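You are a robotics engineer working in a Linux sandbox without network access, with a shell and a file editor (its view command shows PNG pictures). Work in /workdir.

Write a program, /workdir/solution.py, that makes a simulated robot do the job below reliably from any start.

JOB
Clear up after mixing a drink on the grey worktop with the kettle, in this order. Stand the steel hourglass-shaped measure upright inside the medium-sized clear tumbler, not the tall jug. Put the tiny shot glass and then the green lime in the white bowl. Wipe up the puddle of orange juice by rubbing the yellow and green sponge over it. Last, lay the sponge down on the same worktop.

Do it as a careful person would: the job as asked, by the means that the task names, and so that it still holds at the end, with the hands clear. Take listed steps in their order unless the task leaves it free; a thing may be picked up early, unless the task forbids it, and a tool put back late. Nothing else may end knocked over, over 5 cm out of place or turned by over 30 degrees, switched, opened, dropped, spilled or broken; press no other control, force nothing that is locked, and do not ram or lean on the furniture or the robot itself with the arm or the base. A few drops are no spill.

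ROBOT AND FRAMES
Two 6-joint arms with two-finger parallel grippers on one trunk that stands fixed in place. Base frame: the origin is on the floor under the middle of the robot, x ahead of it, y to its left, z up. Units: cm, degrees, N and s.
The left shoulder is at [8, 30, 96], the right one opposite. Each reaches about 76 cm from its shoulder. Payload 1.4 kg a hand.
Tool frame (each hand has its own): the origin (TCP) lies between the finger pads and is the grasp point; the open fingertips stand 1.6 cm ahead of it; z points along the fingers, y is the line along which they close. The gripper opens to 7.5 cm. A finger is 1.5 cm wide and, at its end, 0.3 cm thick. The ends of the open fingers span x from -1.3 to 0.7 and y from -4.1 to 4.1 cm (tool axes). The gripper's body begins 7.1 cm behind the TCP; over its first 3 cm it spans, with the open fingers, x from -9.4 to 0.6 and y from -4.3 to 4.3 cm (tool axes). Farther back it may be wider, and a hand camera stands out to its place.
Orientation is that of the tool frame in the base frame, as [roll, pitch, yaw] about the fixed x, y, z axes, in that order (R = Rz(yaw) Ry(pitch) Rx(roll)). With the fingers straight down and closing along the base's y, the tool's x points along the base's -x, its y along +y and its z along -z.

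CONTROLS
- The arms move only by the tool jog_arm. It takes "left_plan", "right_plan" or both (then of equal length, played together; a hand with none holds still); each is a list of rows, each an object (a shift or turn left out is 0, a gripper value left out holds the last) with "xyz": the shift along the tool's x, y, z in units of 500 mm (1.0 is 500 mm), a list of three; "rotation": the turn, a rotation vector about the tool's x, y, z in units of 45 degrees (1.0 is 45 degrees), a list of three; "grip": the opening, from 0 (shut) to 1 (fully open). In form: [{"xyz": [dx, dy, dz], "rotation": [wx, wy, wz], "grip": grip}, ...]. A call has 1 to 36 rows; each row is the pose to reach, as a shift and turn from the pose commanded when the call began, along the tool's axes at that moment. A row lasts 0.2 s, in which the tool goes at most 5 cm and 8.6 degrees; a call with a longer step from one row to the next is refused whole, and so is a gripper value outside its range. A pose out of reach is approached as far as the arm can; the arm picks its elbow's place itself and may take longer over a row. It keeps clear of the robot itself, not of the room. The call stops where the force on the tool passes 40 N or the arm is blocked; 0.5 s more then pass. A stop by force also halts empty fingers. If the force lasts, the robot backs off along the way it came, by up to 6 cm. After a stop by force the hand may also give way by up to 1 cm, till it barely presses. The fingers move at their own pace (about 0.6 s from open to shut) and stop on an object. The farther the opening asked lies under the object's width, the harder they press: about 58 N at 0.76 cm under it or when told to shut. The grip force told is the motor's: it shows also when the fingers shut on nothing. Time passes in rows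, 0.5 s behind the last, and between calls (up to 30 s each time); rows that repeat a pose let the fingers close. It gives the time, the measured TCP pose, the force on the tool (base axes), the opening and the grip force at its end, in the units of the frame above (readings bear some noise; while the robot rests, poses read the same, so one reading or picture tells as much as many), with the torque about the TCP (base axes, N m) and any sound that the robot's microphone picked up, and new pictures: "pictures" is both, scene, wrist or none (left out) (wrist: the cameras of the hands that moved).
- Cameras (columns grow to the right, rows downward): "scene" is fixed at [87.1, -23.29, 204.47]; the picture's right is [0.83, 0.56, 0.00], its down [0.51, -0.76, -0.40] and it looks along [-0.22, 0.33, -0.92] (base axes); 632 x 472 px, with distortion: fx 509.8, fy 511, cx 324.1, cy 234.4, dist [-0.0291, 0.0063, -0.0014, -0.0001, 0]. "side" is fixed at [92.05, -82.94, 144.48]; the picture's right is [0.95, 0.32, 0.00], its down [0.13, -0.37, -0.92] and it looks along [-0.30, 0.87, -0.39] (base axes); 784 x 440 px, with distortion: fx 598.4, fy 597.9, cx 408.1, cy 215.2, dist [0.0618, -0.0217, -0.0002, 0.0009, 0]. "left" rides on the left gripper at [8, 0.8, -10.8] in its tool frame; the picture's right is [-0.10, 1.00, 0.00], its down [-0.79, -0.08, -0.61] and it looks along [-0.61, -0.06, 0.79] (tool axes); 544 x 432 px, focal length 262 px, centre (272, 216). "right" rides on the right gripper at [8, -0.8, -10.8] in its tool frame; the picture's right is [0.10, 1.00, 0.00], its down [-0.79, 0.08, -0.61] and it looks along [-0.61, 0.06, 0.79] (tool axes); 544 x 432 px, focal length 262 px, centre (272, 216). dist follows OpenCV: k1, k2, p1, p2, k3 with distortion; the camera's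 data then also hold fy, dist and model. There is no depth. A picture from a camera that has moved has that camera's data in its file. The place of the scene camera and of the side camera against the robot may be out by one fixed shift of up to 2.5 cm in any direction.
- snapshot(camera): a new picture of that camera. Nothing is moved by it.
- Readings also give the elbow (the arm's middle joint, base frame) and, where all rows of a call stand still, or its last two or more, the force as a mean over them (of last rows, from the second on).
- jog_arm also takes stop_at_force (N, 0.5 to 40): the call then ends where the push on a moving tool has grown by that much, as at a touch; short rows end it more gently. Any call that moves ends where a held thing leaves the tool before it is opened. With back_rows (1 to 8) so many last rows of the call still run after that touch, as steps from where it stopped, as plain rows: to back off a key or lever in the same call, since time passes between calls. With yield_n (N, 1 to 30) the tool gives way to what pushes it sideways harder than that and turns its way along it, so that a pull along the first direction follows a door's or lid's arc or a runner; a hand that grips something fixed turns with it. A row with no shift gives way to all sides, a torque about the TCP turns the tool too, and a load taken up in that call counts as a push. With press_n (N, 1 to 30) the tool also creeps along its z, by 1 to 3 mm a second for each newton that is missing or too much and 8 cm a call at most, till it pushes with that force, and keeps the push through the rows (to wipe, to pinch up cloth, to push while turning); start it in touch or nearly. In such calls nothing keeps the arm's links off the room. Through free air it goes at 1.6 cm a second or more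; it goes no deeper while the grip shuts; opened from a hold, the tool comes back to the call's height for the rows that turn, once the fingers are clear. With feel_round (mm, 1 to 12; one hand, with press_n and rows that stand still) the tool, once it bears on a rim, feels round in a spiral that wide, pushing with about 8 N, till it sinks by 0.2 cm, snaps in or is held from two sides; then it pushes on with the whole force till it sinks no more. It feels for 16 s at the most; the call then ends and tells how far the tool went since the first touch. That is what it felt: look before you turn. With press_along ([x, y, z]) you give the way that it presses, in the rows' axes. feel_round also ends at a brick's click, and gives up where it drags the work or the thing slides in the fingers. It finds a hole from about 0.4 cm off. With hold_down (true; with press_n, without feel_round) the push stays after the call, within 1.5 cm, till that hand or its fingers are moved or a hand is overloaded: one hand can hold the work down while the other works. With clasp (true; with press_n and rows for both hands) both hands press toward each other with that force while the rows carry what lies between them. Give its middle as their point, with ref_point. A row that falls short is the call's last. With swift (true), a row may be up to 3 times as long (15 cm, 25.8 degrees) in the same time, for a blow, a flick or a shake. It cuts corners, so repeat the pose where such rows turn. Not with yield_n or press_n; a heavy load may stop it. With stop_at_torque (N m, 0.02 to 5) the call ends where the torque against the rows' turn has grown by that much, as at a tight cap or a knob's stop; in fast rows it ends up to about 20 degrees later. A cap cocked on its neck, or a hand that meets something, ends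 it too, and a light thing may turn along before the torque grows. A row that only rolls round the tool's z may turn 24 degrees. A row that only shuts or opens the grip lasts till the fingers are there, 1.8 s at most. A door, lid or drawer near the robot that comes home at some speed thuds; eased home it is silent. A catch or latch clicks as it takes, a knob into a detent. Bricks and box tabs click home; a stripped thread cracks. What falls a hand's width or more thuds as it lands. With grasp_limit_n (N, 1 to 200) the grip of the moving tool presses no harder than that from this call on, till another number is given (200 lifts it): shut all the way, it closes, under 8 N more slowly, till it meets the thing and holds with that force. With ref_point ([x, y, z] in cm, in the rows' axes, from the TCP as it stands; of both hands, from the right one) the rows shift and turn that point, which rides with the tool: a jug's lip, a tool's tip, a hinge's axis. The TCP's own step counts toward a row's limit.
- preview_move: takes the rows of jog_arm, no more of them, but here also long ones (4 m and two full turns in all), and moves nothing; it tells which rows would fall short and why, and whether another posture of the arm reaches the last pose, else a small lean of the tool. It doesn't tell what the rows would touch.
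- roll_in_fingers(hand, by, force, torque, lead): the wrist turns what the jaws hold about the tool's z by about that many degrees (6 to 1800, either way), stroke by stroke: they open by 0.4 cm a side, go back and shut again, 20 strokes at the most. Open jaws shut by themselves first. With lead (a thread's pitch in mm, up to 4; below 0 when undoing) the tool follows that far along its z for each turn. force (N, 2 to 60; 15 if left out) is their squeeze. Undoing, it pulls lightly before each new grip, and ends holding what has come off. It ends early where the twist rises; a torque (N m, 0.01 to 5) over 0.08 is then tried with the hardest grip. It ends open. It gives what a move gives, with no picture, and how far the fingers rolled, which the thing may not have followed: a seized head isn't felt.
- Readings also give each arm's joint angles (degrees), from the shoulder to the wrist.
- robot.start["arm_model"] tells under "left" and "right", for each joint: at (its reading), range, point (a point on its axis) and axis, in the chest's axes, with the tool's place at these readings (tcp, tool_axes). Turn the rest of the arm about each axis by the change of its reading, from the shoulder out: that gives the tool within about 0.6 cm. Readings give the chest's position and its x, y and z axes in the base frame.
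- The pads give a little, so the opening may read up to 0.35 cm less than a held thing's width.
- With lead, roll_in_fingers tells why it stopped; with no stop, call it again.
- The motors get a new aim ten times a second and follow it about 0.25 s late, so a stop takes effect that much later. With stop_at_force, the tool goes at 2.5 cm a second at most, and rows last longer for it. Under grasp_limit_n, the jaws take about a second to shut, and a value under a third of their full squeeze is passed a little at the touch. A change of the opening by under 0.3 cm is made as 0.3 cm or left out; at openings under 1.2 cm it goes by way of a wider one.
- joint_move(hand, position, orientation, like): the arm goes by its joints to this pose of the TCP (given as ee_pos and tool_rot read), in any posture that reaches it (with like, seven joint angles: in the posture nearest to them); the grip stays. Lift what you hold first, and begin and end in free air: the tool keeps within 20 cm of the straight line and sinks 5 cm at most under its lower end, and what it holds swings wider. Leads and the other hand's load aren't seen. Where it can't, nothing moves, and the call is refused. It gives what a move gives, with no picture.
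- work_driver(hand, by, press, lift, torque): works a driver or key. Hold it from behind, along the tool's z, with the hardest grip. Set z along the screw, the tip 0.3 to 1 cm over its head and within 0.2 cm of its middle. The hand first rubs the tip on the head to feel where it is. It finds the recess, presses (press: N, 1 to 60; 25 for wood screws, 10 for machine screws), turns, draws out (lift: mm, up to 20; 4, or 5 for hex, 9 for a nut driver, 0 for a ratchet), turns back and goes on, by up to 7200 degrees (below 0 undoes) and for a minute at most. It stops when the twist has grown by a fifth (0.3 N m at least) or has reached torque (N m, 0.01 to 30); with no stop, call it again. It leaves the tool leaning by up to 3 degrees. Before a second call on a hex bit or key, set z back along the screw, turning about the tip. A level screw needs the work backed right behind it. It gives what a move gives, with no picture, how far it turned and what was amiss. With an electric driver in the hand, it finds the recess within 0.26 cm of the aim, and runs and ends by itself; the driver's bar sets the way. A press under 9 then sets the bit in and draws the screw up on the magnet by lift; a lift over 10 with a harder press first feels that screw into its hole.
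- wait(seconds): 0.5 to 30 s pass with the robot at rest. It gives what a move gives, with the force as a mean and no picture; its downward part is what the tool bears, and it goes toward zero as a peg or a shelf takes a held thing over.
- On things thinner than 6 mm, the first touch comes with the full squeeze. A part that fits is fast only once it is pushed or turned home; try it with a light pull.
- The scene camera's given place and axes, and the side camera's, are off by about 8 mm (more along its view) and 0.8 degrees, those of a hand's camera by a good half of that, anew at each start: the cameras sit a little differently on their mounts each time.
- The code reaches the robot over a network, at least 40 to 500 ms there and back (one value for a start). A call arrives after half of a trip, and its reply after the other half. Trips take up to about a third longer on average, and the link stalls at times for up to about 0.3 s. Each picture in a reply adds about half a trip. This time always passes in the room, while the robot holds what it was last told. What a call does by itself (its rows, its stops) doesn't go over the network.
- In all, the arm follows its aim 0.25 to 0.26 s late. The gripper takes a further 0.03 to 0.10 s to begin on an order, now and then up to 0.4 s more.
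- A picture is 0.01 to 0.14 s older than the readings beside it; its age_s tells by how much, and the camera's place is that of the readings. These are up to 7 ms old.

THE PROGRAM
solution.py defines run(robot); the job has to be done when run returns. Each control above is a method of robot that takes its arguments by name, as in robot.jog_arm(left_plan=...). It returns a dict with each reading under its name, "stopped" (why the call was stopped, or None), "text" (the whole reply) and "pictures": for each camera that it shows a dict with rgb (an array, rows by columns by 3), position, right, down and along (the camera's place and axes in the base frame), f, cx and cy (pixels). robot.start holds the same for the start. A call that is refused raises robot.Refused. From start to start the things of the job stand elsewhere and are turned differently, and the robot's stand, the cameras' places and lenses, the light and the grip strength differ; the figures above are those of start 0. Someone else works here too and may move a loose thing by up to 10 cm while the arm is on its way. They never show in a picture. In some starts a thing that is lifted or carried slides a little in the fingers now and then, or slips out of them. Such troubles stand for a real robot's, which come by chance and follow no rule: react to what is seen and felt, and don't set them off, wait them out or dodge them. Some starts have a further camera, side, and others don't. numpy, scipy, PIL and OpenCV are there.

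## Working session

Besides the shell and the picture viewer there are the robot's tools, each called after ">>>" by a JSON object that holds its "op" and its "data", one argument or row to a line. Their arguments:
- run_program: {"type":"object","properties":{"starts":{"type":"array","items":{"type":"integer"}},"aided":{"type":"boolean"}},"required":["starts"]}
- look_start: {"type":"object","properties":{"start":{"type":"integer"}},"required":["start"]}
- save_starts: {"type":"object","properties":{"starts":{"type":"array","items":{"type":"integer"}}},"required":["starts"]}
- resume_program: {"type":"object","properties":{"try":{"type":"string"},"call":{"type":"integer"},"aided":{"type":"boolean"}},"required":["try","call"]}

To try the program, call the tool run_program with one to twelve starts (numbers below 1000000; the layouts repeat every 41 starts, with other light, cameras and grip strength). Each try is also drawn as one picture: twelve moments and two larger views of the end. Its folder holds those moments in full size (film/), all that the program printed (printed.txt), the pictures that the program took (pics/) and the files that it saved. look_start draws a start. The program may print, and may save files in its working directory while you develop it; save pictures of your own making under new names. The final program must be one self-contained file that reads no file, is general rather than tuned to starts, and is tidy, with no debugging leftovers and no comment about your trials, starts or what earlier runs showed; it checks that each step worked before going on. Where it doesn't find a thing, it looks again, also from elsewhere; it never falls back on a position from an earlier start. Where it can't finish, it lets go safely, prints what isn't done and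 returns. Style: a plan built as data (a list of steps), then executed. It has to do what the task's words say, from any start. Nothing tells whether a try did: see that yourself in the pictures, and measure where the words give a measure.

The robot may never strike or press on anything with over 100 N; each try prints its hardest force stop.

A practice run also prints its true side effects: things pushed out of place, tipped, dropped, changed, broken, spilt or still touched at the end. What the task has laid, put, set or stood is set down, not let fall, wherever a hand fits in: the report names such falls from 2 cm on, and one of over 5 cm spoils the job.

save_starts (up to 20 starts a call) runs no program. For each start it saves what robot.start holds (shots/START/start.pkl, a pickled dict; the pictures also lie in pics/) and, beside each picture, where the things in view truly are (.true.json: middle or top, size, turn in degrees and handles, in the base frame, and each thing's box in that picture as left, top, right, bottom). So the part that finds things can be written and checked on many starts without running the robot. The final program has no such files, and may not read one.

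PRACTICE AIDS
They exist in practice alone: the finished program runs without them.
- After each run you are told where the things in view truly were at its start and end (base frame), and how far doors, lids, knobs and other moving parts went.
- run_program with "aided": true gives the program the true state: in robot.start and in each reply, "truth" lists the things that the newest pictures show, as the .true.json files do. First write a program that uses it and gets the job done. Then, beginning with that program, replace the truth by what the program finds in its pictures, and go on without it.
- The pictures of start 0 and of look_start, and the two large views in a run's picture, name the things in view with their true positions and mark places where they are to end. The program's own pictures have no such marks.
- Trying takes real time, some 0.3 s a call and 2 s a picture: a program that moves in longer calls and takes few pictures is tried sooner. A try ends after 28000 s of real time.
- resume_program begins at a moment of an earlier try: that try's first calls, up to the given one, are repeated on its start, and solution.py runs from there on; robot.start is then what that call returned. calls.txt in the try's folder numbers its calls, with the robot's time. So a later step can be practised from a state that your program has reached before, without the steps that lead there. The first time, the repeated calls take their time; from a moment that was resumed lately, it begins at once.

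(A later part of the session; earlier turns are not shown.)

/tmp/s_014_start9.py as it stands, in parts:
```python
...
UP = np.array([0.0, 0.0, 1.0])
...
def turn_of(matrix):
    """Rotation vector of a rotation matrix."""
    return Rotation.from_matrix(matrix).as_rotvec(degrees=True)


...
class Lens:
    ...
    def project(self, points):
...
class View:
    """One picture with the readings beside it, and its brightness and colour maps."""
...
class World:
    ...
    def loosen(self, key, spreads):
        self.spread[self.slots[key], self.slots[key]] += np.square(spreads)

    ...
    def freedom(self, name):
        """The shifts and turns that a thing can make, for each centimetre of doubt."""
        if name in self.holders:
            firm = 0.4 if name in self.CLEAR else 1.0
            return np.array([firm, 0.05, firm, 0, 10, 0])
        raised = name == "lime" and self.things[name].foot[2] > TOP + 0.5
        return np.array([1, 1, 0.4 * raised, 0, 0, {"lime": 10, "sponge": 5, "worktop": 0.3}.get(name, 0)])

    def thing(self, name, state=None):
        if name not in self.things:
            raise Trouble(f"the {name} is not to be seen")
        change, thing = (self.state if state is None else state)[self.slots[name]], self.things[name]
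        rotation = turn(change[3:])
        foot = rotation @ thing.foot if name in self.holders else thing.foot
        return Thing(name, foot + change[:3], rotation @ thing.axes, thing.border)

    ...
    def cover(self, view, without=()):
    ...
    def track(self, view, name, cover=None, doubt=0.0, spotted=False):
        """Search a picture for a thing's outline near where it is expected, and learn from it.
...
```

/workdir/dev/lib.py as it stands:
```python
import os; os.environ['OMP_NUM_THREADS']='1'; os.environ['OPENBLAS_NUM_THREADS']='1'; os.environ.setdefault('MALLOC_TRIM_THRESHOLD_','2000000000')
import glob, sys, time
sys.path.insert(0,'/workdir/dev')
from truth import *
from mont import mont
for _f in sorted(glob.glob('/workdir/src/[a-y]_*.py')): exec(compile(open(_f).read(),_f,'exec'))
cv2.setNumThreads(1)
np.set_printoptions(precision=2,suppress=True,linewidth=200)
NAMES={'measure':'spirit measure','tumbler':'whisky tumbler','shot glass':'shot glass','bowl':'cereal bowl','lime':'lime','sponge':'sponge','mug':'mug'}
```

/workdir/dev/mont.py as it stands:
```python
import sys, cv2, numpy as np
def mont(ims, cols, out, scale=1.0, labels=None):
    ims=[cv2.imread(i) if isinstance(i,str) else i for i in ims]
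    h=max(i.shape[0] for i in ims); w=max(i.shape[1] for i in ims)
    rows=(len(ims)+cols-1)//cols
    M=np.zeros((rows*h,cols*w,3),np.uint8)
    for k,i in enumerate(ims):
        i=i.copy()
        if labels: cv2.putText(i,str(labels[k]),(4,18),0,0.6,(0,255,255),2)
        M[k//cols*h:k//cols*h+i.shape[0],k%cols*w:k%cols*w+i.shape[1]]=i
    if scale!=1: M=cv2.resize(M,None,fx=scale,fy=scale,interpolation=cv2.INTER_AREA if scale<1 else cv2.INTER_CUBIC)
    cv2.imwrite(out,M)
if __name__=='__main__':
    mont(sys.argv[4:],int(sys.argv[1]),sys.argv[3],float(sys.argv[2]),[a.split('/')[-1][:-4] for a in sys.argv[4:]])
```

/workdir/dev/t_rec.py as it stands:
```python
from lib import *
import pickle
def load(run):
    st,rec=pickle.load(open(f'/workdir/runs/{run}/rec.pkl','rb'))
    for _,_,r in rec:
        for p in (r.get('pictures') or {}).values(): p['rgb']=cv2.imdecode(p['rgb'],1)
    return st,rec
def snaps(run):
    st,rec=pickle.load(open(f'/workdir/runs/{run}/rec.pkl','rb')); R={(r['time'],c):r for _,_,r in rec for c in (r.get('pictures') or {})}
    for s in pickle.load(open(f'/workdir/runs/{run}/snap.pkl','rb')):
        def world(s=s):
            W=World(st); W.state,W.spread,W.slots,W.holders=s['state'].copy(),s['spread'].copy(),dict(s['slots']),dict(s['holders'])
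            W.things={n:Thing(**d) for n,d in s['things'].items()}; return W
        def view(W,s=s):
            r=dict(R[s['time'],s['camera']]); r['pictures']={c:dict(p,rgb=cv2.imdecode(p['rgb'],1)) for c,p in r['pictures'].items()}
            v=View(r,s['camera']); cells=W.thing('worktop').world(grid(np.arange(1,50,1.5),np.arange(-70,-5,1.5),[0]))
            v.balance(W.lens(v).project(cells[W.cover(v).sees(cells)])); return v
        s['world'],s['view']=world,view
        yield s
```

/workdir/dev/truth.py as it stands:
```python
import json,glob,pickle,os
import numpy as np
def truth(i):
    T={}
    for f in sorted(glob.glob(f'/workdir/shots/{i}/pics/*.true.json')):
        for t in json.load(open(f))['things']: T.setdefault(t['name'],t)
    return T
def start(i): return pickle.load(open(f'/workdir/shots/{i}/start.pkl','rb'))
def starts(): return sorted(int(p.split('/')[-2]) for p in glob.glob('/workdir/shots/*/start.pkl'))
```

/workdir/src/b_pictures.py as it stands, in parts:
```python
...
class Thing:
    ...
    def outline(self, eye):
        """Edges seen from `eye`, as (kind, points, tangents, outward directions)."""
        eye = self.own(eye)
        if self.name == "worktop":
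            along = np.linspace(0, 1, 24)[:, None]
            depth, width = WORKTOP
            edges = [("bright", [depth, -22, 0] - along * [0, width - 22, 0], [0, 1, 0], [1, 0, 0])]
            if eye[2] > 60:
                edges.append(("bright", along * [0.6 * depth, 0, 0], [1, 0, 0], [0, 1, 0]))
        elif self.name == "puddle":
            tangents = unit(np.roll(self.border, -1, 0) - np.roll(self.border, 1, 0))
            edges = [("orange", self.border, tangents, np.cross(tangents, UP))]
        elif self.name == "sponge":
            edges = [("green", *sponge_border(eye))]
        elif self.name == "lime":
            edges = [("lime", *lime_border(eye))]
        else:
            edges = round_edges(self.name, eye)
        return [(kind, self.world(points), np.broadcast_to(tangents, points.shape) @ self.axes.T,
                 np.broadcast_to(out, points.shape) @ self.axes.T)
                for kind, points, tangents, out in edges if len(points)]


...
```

View /workdir/v/m.png

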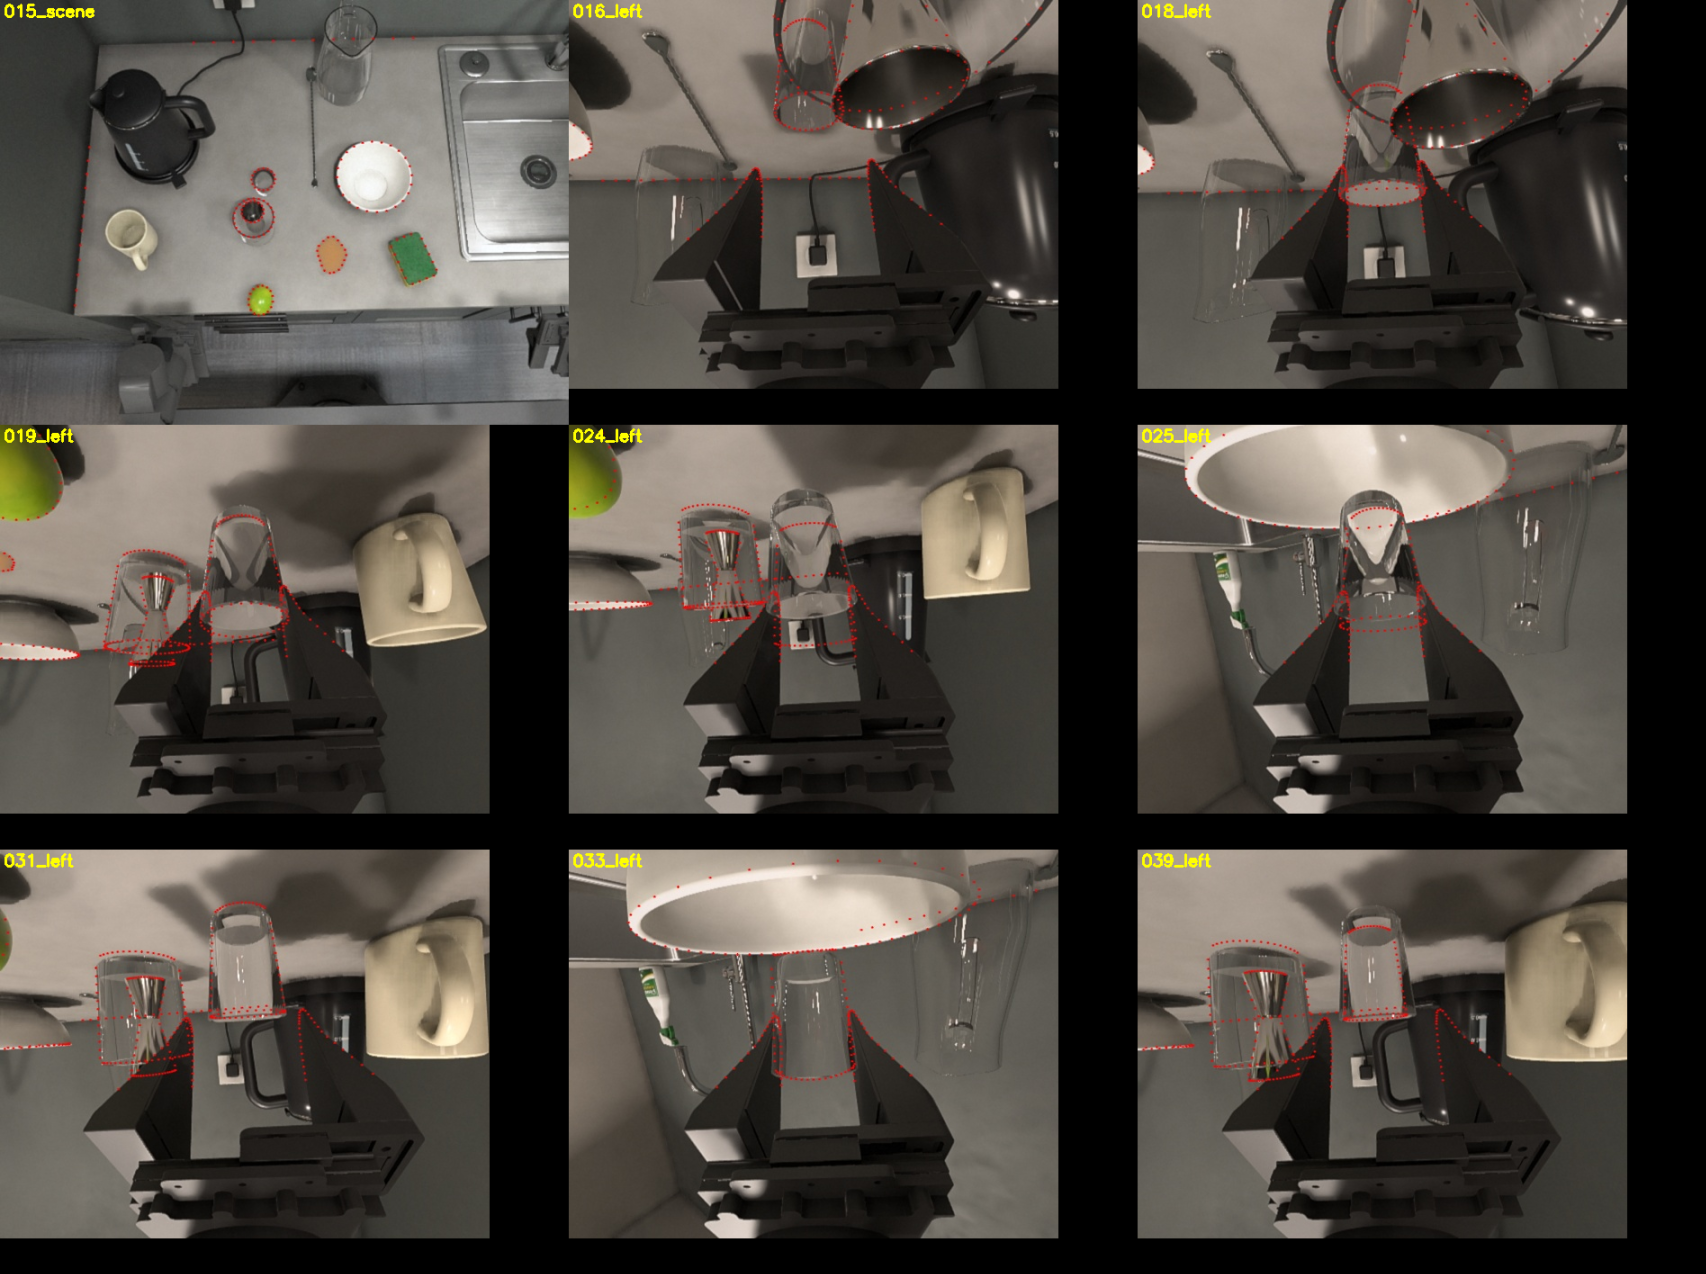

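```bash
cd /workdir && cat > dev/t_shots.py <<'EOF'
from t_rec import *
import sys
name=sys.argv[1]; runs=sys.argv[2:]
tiles=[]
for run in runs:
    for s in snaps(run):
        if s['camera']=='scene' or name not in s['things']: continue
        if not (name in s['watched'] and len(s['watched'])==1 or s['holders'].get(name)==s['camera']): continue
        W=s['world'](); v=s['view'](W); inh=name in W.holders
        lens=W.lens(v,in_hand=inh); t=W.thing(name)
        c=lens.project(t.world(UP*t.height/2)); 
        im=np.ascontiguousarray(v.reply['pictures'][v.camera]['rgb'][...,::-1])
        M=np.array([[1.25,0,100-1.25*c[0]],[0,1.25,125-1.25*c[1]]]); tile=cv2.warpAffine(im,M,(200,250),flags=cv2.INTER_CUBIC)
        cv2.putText(tile,f"{run[9:]}#{s['n']}{'h' if inh else ''}",(2,12),0,0.45,(0,255,255),1); tiles.append(tile)
cols=9
tiles+= [tiles[0]*0]*(-len(tiles)%cols)
cv2.imwrite('v/m.png',np.vstack([np.hstack(tiles[i:i+cols]) for i in range(0,len(tiles),cols)]))
EOF
export MALLOC_TRIM_THRESHOLD_=2000000000 MALLOC_MMAP_THRESHOLD_=2000000000; python3 dev/t_shots.py "shot glass" 014_start7 014_start1 014_start3 014_start4 014_start16
```

```text
(no output)
```

View /workdir/v/m.png

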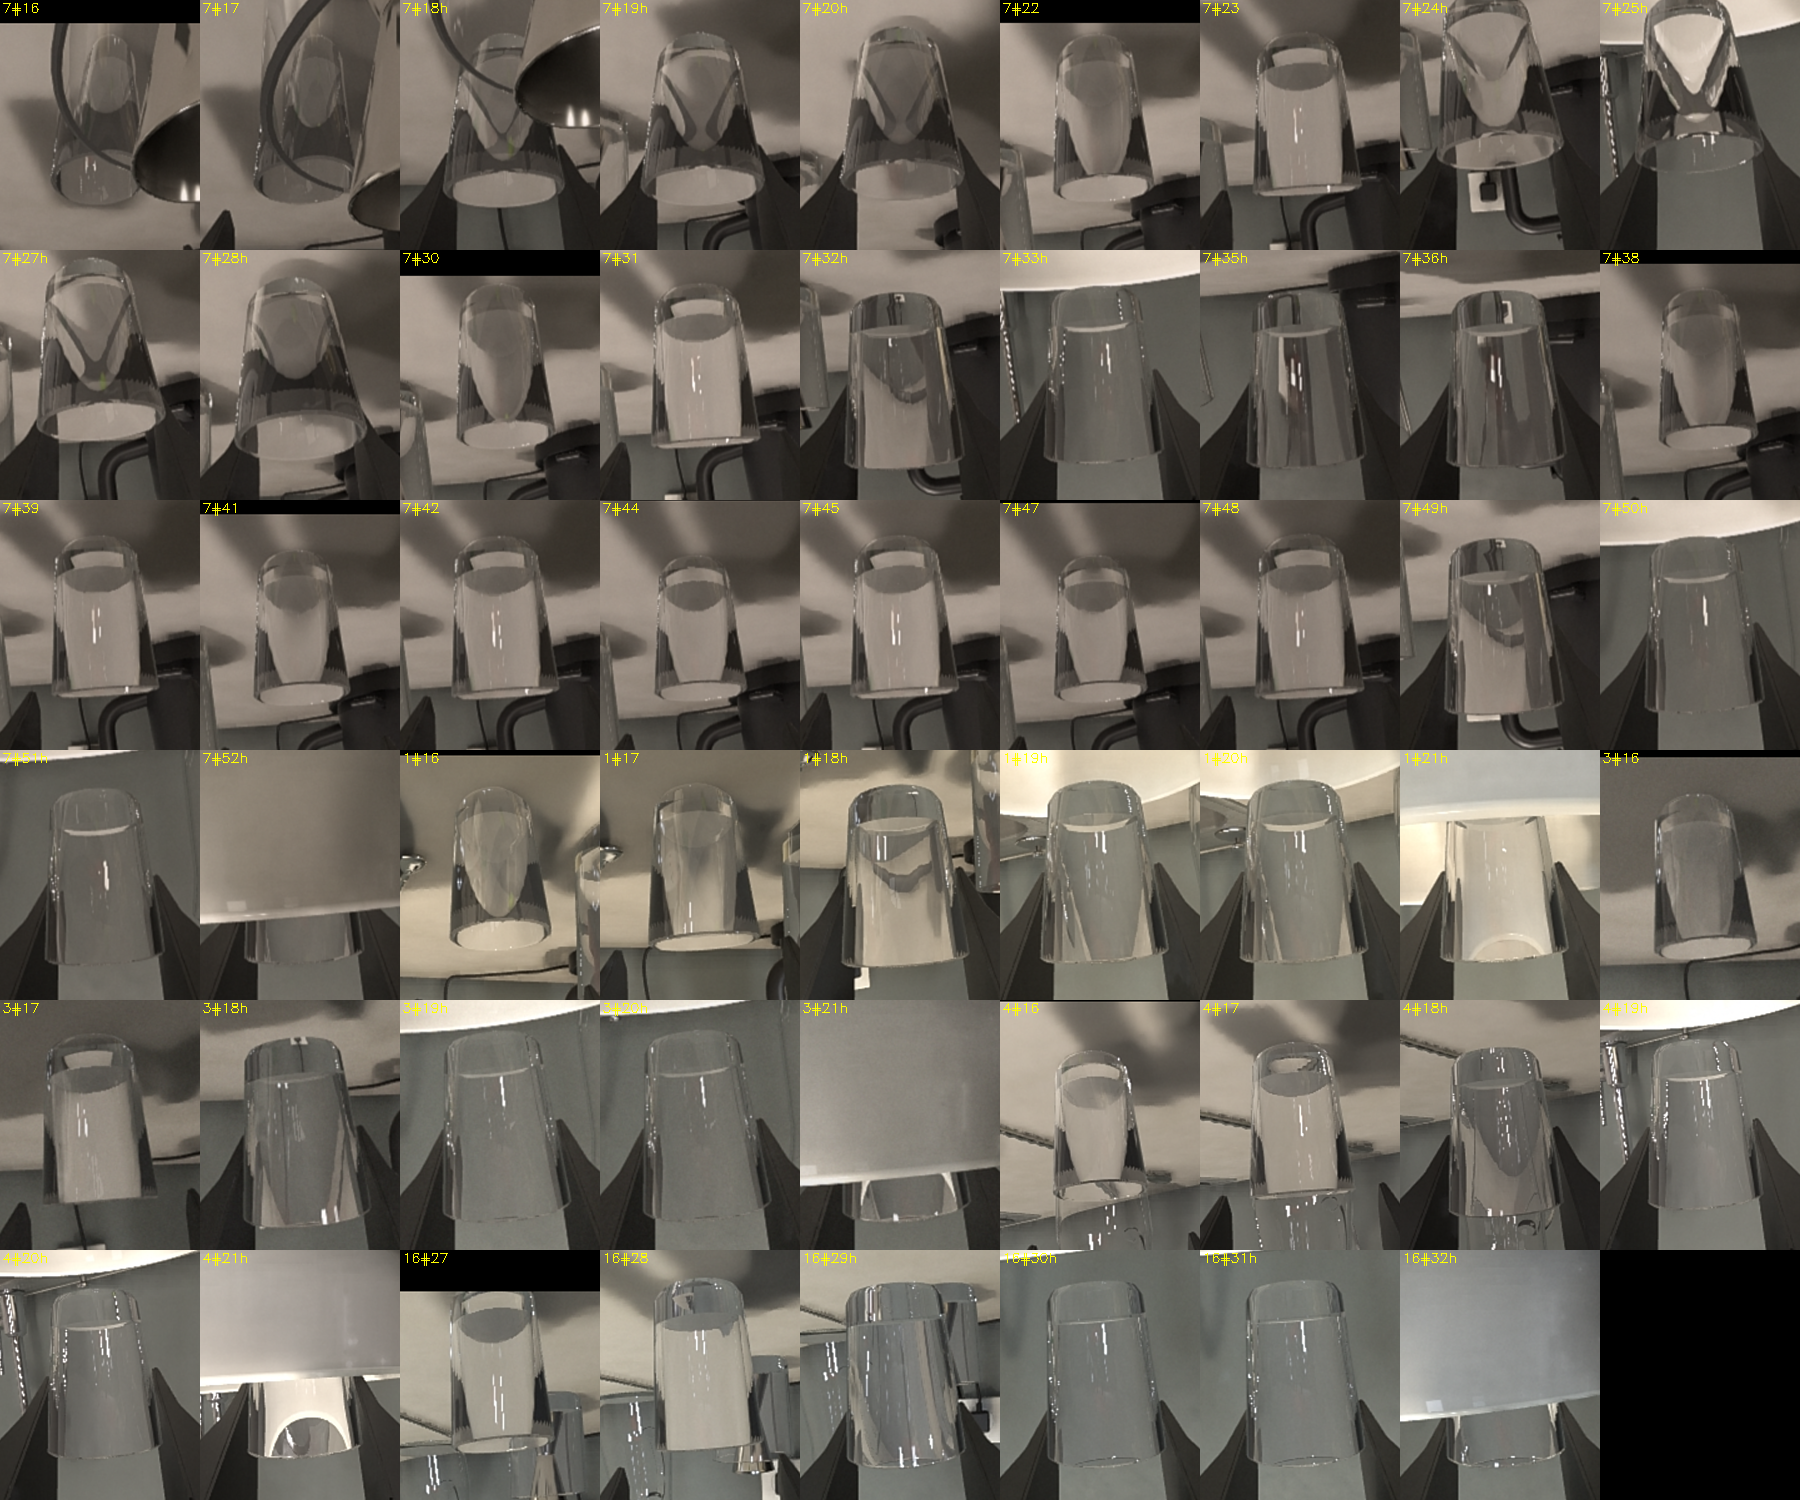

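```bash
cd /workdir && grep -n -A14 "#21 left" runs/014_start7/log.txt | cut -c1-170; grep -A12 "#29 left" runs/014_start7/log.txt | cut -c1-170;  R=runs/014_start7/ov; python3 dev/mont.py 3 1 v/m.png $R/021_left.jpg $R/022_left.jpg $R/023_left.jpg $R/029_left.jpg $R/030_left.jpg $R/031_left.jpg
```

```text
67:  #21 left lim62 bow87 mea33 tum68 sho77  J[2.0 -2.9 1.4 -0.7 -0.4 0.0] sho>[41.8 29.5 91.0]
68-== take shot glass 
69- 58 t143 l to [39.3 29.5 101.2] L55 err [1.0 -0.3 2.3] mm [-0.2 -0.3 0.2] F [3.4 -0.5 2.0] gap 6.79 
70-  #22 left bow86 wor37 mea31 tum37 sho73  J[2.2 -2.9 1.3 -0.6 -0.4 -0.0] sho>[42.3 29.2 91.0]
71- 60 t147 l to [41.1 29.2 98.4] L55 err [-0.4 -2.0 -2.4] mm [-0.2 0.2 -0.3] F [0.2 0.7 1.6] gap 6.79 
72-  #23 left lim57 bow39 wor39 mea-10 tum76 sho67  J[2.1 -2.9 1.4 -0.7 -0.4 -0.0]
73- 62 t151 l to [42.4 29.2 95.5] L55 err [0.2 -1.1 -1.3] mm [-0.2 0.2 -0.1] F [0.6 0.6 2.0] gap 6.79 
74- 63 grip 35 {'grip': 0.0} gaps 4.37 7.49 30.1 0.1 
75- 64 t157 l to [40.0 29.1 101.0] L55 err [-1.3 1.6 -1.5] mm [0.1 0.4 -0.0] F [1.8 -1.0 -2.1] gap 4.45 
76-  #24 left sho3 bow86 mea42 tum28  J[2.2 -3.0 1.3 -0.5 -0.5 0.0] held [3.6 0.0 2.5][-46.8 -0.2 -33.1]
77-== set_down  
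78- 66 t165 l to [60.2 -4.3 104.5] L64 err [-3.1 -0.7 0.0] mm [0.4 0.4 -0.1] F [-4.6 3.7 -1.3] gap 4.41 
79-  #25 left sho52 bow74  J[2.2 -3.1 1.2 -0.6 -0.3 -0.0] held [3.7 0.0 3.6][-38.1 -0.2 -42.8]
80-!! TROUBLE the shot glass cannot be brought to the bowl
81-== recover 
  #29 left bow89 wor73 mea70 tum53 sho60  J[2.1 -3.0 1.1 -0.2 -0.5 0.0] sho>[44.2 29.1 91.0]
== take shot glass 
 81 t198 l to [41.7 29.1 101.2] L55 err [-0.6 0.6 4.8] mm [-0.1 -0.1 0.3] F [2.5 0.7 2.2] gap 6.83 
  #30 left bow88 wor44 mea28 tum65 sho70  J[2.1 -3.1 1.1 -0.2 -0.4 -0.0]
 83 t202 l to [42.8 29.2 98.4] L55 err [0.1 -1.0 -3.3] mm [0.0 0.0 0.0] F [0.4 0.3 2.3] gap 6.83 
  #31 left bow56 wor19 mea57 tum49 sho56  J[1.9 -3.0 1.1 -0.2 -0.4 0.0] P[-0.1 -0.1 0.1 0.2 -0.3 0.5]
 85 t205 l to [44.0 29.2 95.5] L55 err [-0.4 1.3 -0.5] mm [0.1 -0.2 -0.0] F [-0.2 -0.1 2.7] gap 6.83 
 86 grip 35 {'grip': 0.0} gaps 4.37 7.49 29.8 0.0 
 87 t210 l to [41.6 29.3 101.1] L54 err [-2.8 -0.4 -3.6] mm [0.0 0.7 -0.4] F [1.1 0.0 -3.3] gap 4.37 
  #32 left sho80 bow86 wor21 mea49 tum28  J[1.9 -3.0 1.1 -0.1 -0.5 0.1] held [3.6 -0.0 2.1][-48.8 0.1 -30.0]
== set_down  
 89 t218 l to [60.1 -5.3 104.3] L68 err [-0.9 2.6 -5.0] mm [0.3 0.8 0.0] F [-4.6 4.5 -3.6] gap 4.37 
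  #33 left sho66 bow74  J[2.0 -3.1 1.0 -0.2 -0.4 -0.0] held [4.2 -0.1 1.3][-53.9 0.1 -19.4]
```

View /workdir/v/m.png

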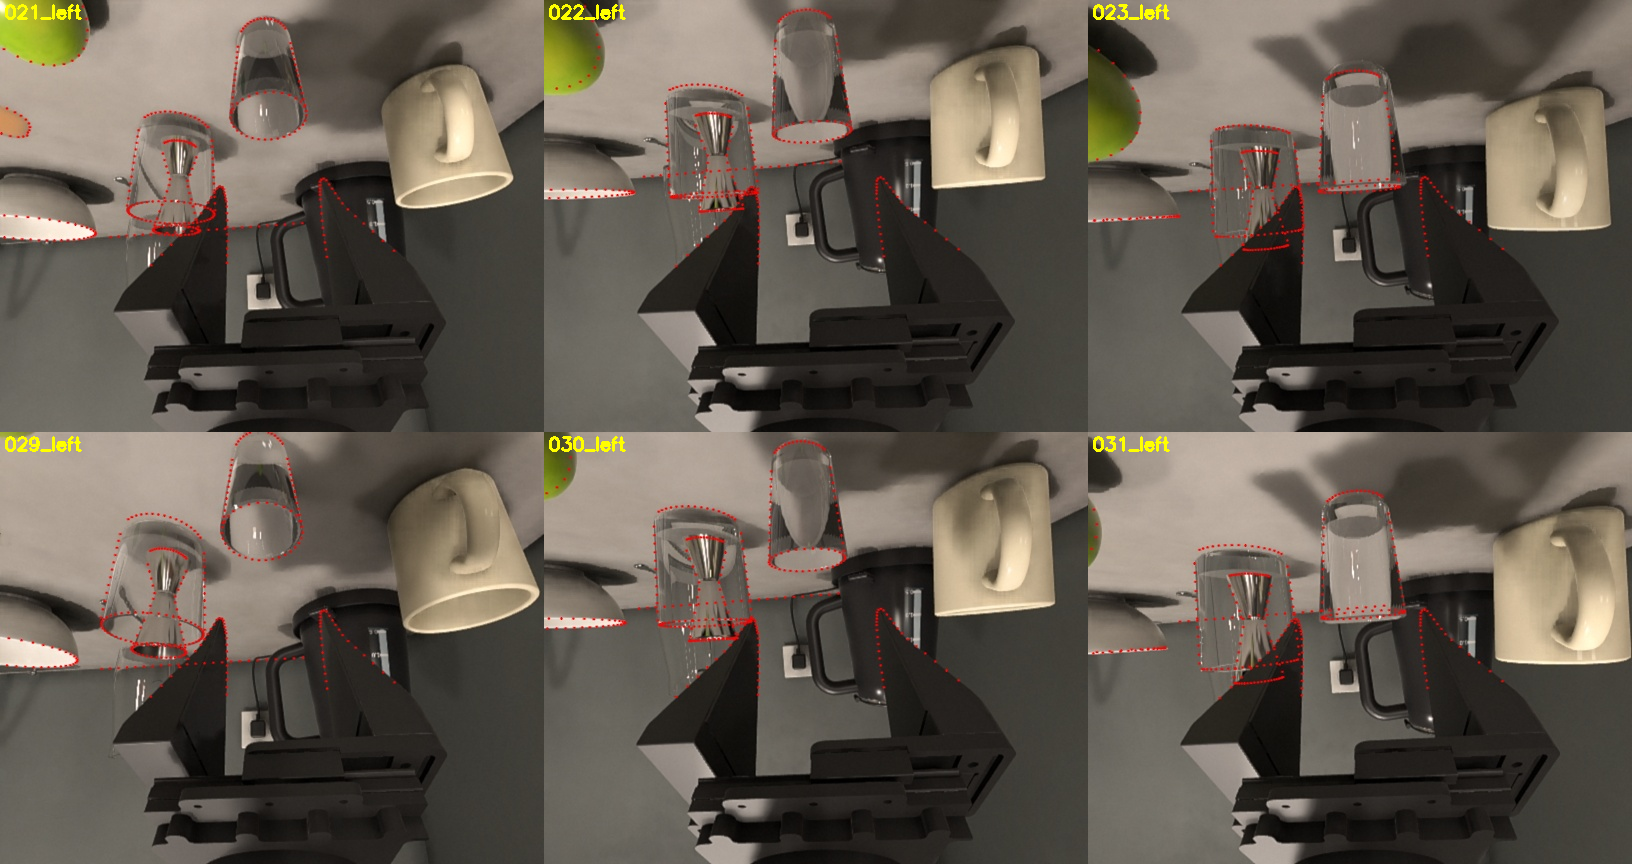

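```bash
cd /workdir && cat > dev/t_outer.py <<'EOF'
from t_rec import *
import sys, lib
G=lib.__dict__
name='shot glass'
_edge=View.edge; _re=G['round_edges']
MODE=['old']
def edge(self,kind,pixels,normals):
    if kind!='outer': return _edge(self,kind,pixels,normals)
    k,ds=MODE[0]
    s=[np.tanh(_edge(self,'glass',pixels+d*normals,normals)/2) for d in (0,)+ds]
    return 3*(s[0]-k*np.maximum(np.max(s[1:],0),0))
View.edge=edge
def re2(n,eye):
    E=_re(n,eye)
    if n==name and MODE[0]!='old': E=[('outer' if k=='glass' else k,*r) for k,*r in E]
    return E
G['round_edges']=re2
modes=['old',(0.7,(4.5,7.5)),(1.0,(4.5,7.5)),(0.7,(4.5,7.5,10.5))]
tiles=[]
for run in sys.argv[1:]:
    for s in snaps(run):
        if s['camera']=='scene' or name not in s['things']: continue
        if not (name in s['watched'] and len(s['watched'])==1 or s['holders'].get(name)==s['camera']): continue
        W=s['world'](); v=s['view'](W); inh=name in W.holders; out=[]
        for m in modes:
            MODE[0]=m; W=s['world'](); t0=W.thing(name)
            sc=W.track(v,name,None if inh else W.cover(v),doubt=0.0); ta=W.thing(name)
            W=s['world'](); W.loosen(name,(0.7 if inh else 1.0)*W.freedom(name)); sd=W.track(v,name,None if inh else W.cover(v)); t=W.thing(name)
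            d=t.foot-t0.foot
            out.append(f"{(sc or 0)*100:3.0f}/{(sd or 0)*100:3.0f} "+(f"[{d[0]:4.1f} {d[2]:4.1f} {turn_of(t.axes@t0.axes.T)[1]:3.0f}]" if inh else f"[{d[0]:4.1f} {d[1]:4.1f}    ]"))
        print(f"{run[9:]:>2}#{s['n']:<3}{'h' if inh else ' '}",' | '.join(out),flush=True)
EOF
export MALLOC_TRIM_THRESHOLD_=2000000000 MALLOC_MMAP_THRESHOLD_=2000000000; python3 dev/t_outer.py 014_start7 014_start1 014_start3 014_start4 014_start16 014_start8
```

```text
 7#16    53/ 52 [ 0.4  0.0    ] |  28/ 30 [ 0.0  0.0    ] |   7/  8 [ 0.0  0.0    ] |  25/ 28 [ 0.0  0.0    ]
 7#17    57/ 59 [-0.3  0.1    ] |  33/ 38 [-0.3  0.0    ] |  23/ 27 [ 0.0  0.0    ] |  33/ 35 [-0.4  0.0    ]
 7#18 h  45/ 49 [ 0.4 -0.5   1] |  28/ 36 [ 0.3 -0.4   1] |  21/ 32 [ 0.3 -0.4   1] |  23/ 35 [ 0.3 -0.4   1]
 7#19 h  58/ 77 [-0.4 -0.0  -7] |  17/ 52 [ 0.2 -0.1  -1] |  -5/ 39 [ 0.2 -0.0  -1] |  16/ 49 [ 0.2 -0.1  -1]
 7#20 h  66/ 73 [ 0.6 -0.1   6] |  32/ 53 [ 0.6 -0.1   4] |   6/ 42 [ 0.5 -0.1   4] |  30/ 47 [ 0.6 -0.1   4]
 7#22    71/ 71 [ 0.1 -0.0    ] |  56/ 56 [-0.0  0.0    ] |  50/ 49 [-0.0 -0.0    ] |  54/ 54 [-0.1 -0.0    ]
 7#23    69/ 64 [ 0.8  0.2    ] |  50/ 51 [-0.2  0.2    ] |  36/ 37 [-0.2  0.3    ] |  49/ 50 [-0.2  0.2    ]
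 7#24 h   3/ 28 [ 0.0  0.0   0] | -17/ 25 [ 0.0  0.0   0] | -28/-13 [ 0.0  0.0   0] | -16/ 16 [ 0.0  0.0   0]
 7#25 h   9/ 52 [ 0.1  1.1 -13] |  -2/ 21 [ 0.0  0.0   0] | -13/ 12 [ 0.0  0.0   0] | -13/ -6 [ 0.0  0.0   0]
 7#27 h  49/ 77 [-0.1  1.1  -7] |  21/ 47 [-0.1  1.1  -9] |  -0/ 30 [ 0.0  0.0   0] |  20/ 41 [ 0.7  0.3  -6]
 7#28 h  65/ 66 [-0.2  0.1  -3] |  34/ 38 [-0.1  0.0  -4] |   8/ 28 [ 0.0  0.0   0] |  34/ 39 [-0.0 -0.1  -3]
 7#30    70/ 70 [-0.1  0.1    ] |  54/ 53 [-0.2  0.1    ] |  48/ 48 [-0.2  0.1    ] |  54/ 52 [-0.2  0.1    ]
 7#31    71/ 72 [ 2.7 -0.2    ] |  56/ 50 [-0.1 -0.1    ] |  47/ 46 [-0.2  0.1    ] |  53/ 52 [-0.2  0.0    ]
 7#32 h  80/ 83 [-0.1 -0.5   0] |  58/ 61 [ 0.1 -0.6   3] |  51/ 57 [ 0.1 -0.6   3] |  57/ 61 [-0.0 -0.6   1]
 7#33 h  58/ 66 [ 0.6 -0.8  12] |  35/ 50 [ 0.7 -0.8  11] |  17/ 47 [ 0.7 -0.8  11] |  35/ 46 [ 0.7 -0.9  12]
 7#35 h  62/ 64 [-0.7  0.8 -13] |  41/ 39 [-0.7  0.7 -14] |  21/ 48 [-0.4  0.4 -14] |  39/ 39 [-0.7  0.7 -14]
 7#36 h  57/ 19 [ 0.0  0.0   0] |  30/ 55 [-0.6  0.6 -11] |  11/ 38 [-0.6  0.6 -10] |  29/ 56 [-0.7  0.6 -15]
 7#38    70/ 69 [ 0.1  0.2    ] |  56/ 55 [ 0.0  0.2    ] |  47/ 46 [ 0.0  0.2    ] |  52/ 53 [ 0.0  0.2    ]
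 7#39    71/ 69 [ 0.2  0.1    ] |  49/ 50 [-0.1  0.1    ] |  44/ 42 [-0.1  0.1    ] |  51/ 47 [ 0.0  0.1    ]
 7#41    66/ 68 [ 0.7 -0.1    ] |  46/ 48 [ 0.6 -0.2    ] |  40/ 38 [ 0.7 -0.1    ] |  47/ 45 [ 0.6 -0.2    ]
 7#42    71/ 73 [ 0.9 -0.3    ] |  51/ 55 [-0.2  0.1    ] |  39/ 41 [-0.3  0.0    ] |  51/ 53 [-0.1  0.1    ]
 7#44    64/ 63 [ 1.4 -0.2    ] |  44/ 49 [ 0.9 -0.3    ] |  36/ 36 [ 0.4 -0.2    ] |  45/ 49 [ 0.9 -0.3    ]
 7#45    68/ 71 [ 0.9  0.2    ] |  55/ 52 [-0.2  0.1    ] |  44/ 42 [-0.1  0.1    ] |  52/ 53 [-0.1  0.1    ]
 7#47    68/ 71 [ 0.9 -0.2    ] |  49/ 51 [ 0.9 -0.3    ] |  28/ 38 [ 0.8 -0.3    ] |  48/ 49 [ 0.9 -0.3    ]
 7#48    72/ 72 [ 1.0  0.4    ] |  51/ 52 [-0.1  0.3    ] |  41/ 40 [-0.3  0.2    ] |  50/ 51 [-0.1  0.3    ]
 7#49 h  77/ 79 [ 0.0 -0.4  -1] |  57/ 63 [ 0.1 -0.5  -0] |  47/ 54 [ 0.1 -0.5   1] |  57/ 63 [ 0.1 -0.5   1]
 7#50 h  55/ 61 [ 0.4 -0.5   7] |  39/ 53 [ 0.4 -0.6   6] |  32/ 53 [ 0.4 -0.6   5] |  38/ 53 [ 0.4 -0.6   6]
 7#51 h  58/ 57 [-0.3  0.2  -9] |  57/ 55 [-0.3  0.2  -8] |  56/ 54 [-0.3  0.2  -9] |  57/ 54 [-0.3  0.2  -8]
 7#52 h  12/ 14 [ 0.0  0.0   0] |   7/ 13 [ 0.0  0.0   0] |   4/ 10 [ 0.0  0.0   0] |   6/ 10 [ 0.0  0.0   0]
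 1#16    75/ 75 [ 0.1 -0.1    ] |  59/ 57 [ 0.1 -0.0    ] |  50/ 50 [ 0.1 -0.1    ] |  57/ 55 [ 0.1 -0.1    ]
 1#17    71/ 71 [ 0.1 -0.0    ] |  51/ 52 [ 0.1 -0.0    ] |  40/ 41 [ 0.0 -0.0    ] |  51/ 50 [ 0.1 -0.0    ]
 1#18 h  84/ 84 [-0.1 -0.3  -2] |  59/ 56 [ 0.1 -0.3   3] |  48/ 48 [ 0.0 -0.3   2] |  58/ 57 [ 0.0 -0.3   2]
 1#19 h  72/ 73 [-0.0 -0.1  -5] |  59/ 64 [ 0.0 -0.1  -2] |  55/ 62 [ 0.0 -0.1  -3] |  59/ 63 [ 0.0 -0.1  -3]
 1#20 h  75/ 76 [-0.0 -0.1  -2] |  64/ 67 [ 0.1 -0.2  -1] |  60/ 65 [ 0.1 -0.2  -0] |  64/ 67 [ 0.1 -0.1  -1]
 1#21 h  39/ 66 [-1.1  0.8  -6] |  28/ 45 [-0.9  0.6  -3] |  23/ 25 [ 0.0  0.0   0] |  28/ 43 [-0.9  0.6  -3]
 3#16    76/ 76 [ 0.2  0.1    ] |  56/ 53 [ 0.2  0.1    ] |  43/ 42 [ 0.1  0.0    ] |  55/ 52 [ 0.1 -0.0    ]
 3#17    71/ 71 [ 0.1 -0.1    ] |  58/ 58 [-0.1 -0.3    ] |  53/ 55 [-0.2 -0.3    ] |  57/ 58 [-0.1 -0.3    ]
 3#18 h  67/ 70 [-0.0 -0.5   0] |  52/ 58 [ 0.0 -0.5   1] |  49/ 54 [ 0.0 -0.5   1] |  48/ 51 [ 0.1 -0.5   3]
 3#19 h  52/ 55 [ 0.9 -1.0  13] |  34/ 42 [ 0.7 -0.6   5] |  13/ 37 [ 0.7 -0.6   6] |  31/ 41 [ 0.6 -0.6   4]
 3#20 h  43/ 49 [ 0.0 -0.1  -1] |  35/ 43 [ 0.1 -0.1  -0] |  31/ 38 [ 0.0 -0.1  -2] |  32/ 39 [-0.0 -0.1  -2]
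 3#21 h  13/ 31 [-0.5  0.3  -1] |   7/ 22 [ 0.0  0.0   0] |   4/ 20 [ 0.0  0.0   0] |   3/ 20 [ 0.0  0.0   0]
 4#16    71/ 72 [ 0.1 -0.4    ] |  55/ 54 [ 0.1 -0.4    ] |  48/ 47 [ 0.1 -0.3    ] |  53/ 51 [ 0.1 -0.4    ]
 4#17    70/ 69 [ 0.1 -0.1    ] |  59/ 59 [ 0.0 -0.2    ] |  54/ 54 [ 0.0 -0.2    ] |  59/ 59 [-0.0 -0.2    ]
 4#18 h  66/ 71 [-0.3 -0.2  -3] |  53/ 55 [-0.2 -0.2  -1] |  50/ 51 [-0.2 -0.3   1] |  52/ 56 [-0.2 -0.2  -0]
 4#19 h  52/ 54 [ 0.1 -0.2   1] |  30/ 48 [ 1.4 -1.3  15] |  11/ 43 [ 1.4 -1.3  15] |  27/ 47 [ 1.3 -1.3  14]
 4#20 h  62/ 63 [ 0.0 -0.0  -1] |  47/ 47 [ 0.1 -0.2   2] |  31/ 32 [ 0.1 -0.2   2] |  45/ 45 [ 0.1 -0.1   2]
 4#21 h  21/ 23 [ 0.0  0.0   0] |  12/ 18 [ 0.0  0.0   0] |  10/ 15 [ 0.0  0.0   0] |  11/ 16 [ 0.0  0.0   0]
16#27    72/ 69 [-0.0 -0.1    ] |  55/ 56 [-0.0 -0.1    ] |  49/ 50 [-0.2 -0.0    ] |  54/ 55 [ 0.0 -0.1    ]
16#28    70/ 70 [ 0.3  0.0    ] |  58/ 56 [ 0.3  0.0    ] |  50/ 49 [ 0.3  0.0    ] |  55/ 54 [ 0.3  0.0    ]
16#29 h  72/ 74 [ 0.1 -0.3   0] |  59/ 61 [ 0.2 -0.4   2] |  50/ 51 [ 0.2 -0.4   2] |  58/ 60 [ 0.2 -0.4   2]
16#30 h  59/ 58 [-0.1  0.2  -3] |  54/ 54 [-0.1  0.1  -2] |  53/ 54 [-0.1  0.1  -2] |  54/ 54 [-0.1  0.1  -3]
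16#31 h  59/ 60 [-0.1  0.1  -3] |  54/ 54 [-0.0  0.0  -1] |  51/ 53 [-0.0  0.0  -1] |  54/ 55 [-0.0  0.0  -1]
16#32 h  14/ 19 [ 0.0  0.0   0] |   3/ 14 [ 0.0  0.0   0] |  -1/  8 [ 0.0  0.0   0] |  -4/ 13 [ 0.0  0.0   0]
 8#18    79/ 79 [ 0.2  0.2    ] |  62/ 62 [ 0.1  0.2    ] |  51/ 50 [ 0.1  0.1    ] |  60/ 61 [ 0.2  0.2    ]
 8#19    76/ 75 [ 0.8  1.0    ] |  58/ 58 [-0.1  0.0    ] |  50/ 51 [-0.2  0.0    ] |  58/ 58 [-0.1  0.0    ]
 8#20 h  70/ 71 [ 0.2 -0.3  -0] |  55/ 61 [ 0.3 -0.4   1] |  51/ 54 [ 0.3 -0.4   1] |  53/ 58 [ 0.3 -0.4   2]
 8#21 h  73/ 73 [-0.1  0.0  -5] |  62/ 61 [-0.1 -0.0  -4] |  57/ 57 [-0.1 -0.0  -3] |  58/ 58 [-0.1 -0.0  -3]
 8#22 h  82/ 82 [-0.1 -0.0  -4] |  69/ 69 [-0.1 -0.0  -3] |  66/ 66 [-0.1 -0.0  -4] |  68/ 68 [-0.0 -0.0  -3]
 8#23 h  28/ 29 [ 0.0  0.0   0] |  18/ 21 [ 0.0  0.0   0] |  15/ 18 [ 0.0  0.0   0] |  16/ 19 [ 0.0  0.0   0]
```

```bash
cd /workdir && ls runs/014_*/snap.pkl | wc -l; export MALLOC_TRIM_THRESHOLD_=2000000000 MALLOC_MMAP_THRESHOLD_=2000000000; sed -i 's/1.25\*c\[0\]/Z*c[0]/; s/1.25\*c\[1\]/Z*c[1]/; s/\[\[1.25,0/[[Z,0/; s/\[0,1.25,/[0,Z,/; s/^tiles=\[\]/tiles=[]; Z=1.25 if name=="shot glass" else 0.95/' dev/t_shots.py; python3 dev/t_shots.py "measure" 014_start16 014_start0 014_start3 014_start4 014_start8 $( [ -f runs/014_start9/snap.pkl ] && echo 014_start9); python3 -c "
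import sys; sys.path.insert(0,'dev')
from truth import *
T=truth(3)
for k in ('shot glass','spirit measure','whisky tumbler','lime','cereal bowl'): print(k,T.get(k))"
```

```text
12
shot glass {'name': 'shot glass', 'centre': [58.0, 12.9, 94.0], 'size': [4.8, 4.6, 6.0], 'yaw': -169.0, 'tilt': 0, 'foot_top_z': [91.0, 97.0]}
spirit measure {'name': 'spirit measure', 'centre': [44.7, 31.0, 95.4], 'size': [4.4, 4.2, 8.8], 'yaw': 140.0, 'tilt': 0, 'foot_top_z': [91.0, 99.8], 'box': [94, 408, 136, 432]}
whisky tumbler {'name': 'whisky tumbler', 'centre': [50.6, 22.2, 95.4], 'size': [8.0, 7.6, 8.8], 'yaw': -172.0, 'tilt': 0, 'foot_top_z': [91.0, 99.8], 'box': [35, 423, 94, 432]}
lime {'name': 'lime', 'centre': [39.1, 13.3, 93.4], 'corners': [[38.0, 15.7, 92.9], [37.1, 11.5, 93.1], [40.1, 10.8, 93.0], [41.2, 15.1, 93.6]], 'top_z': 95.7}
cereal bowl {'name': 'cereal bowl', 'centre': [60.0, -4.4, 94.4], 'size': [15.0, 14.8, 6.8], 'yaw': -11.0, 'tilt': 0, 'foot_top_z': [91.0, 97.8]}
```

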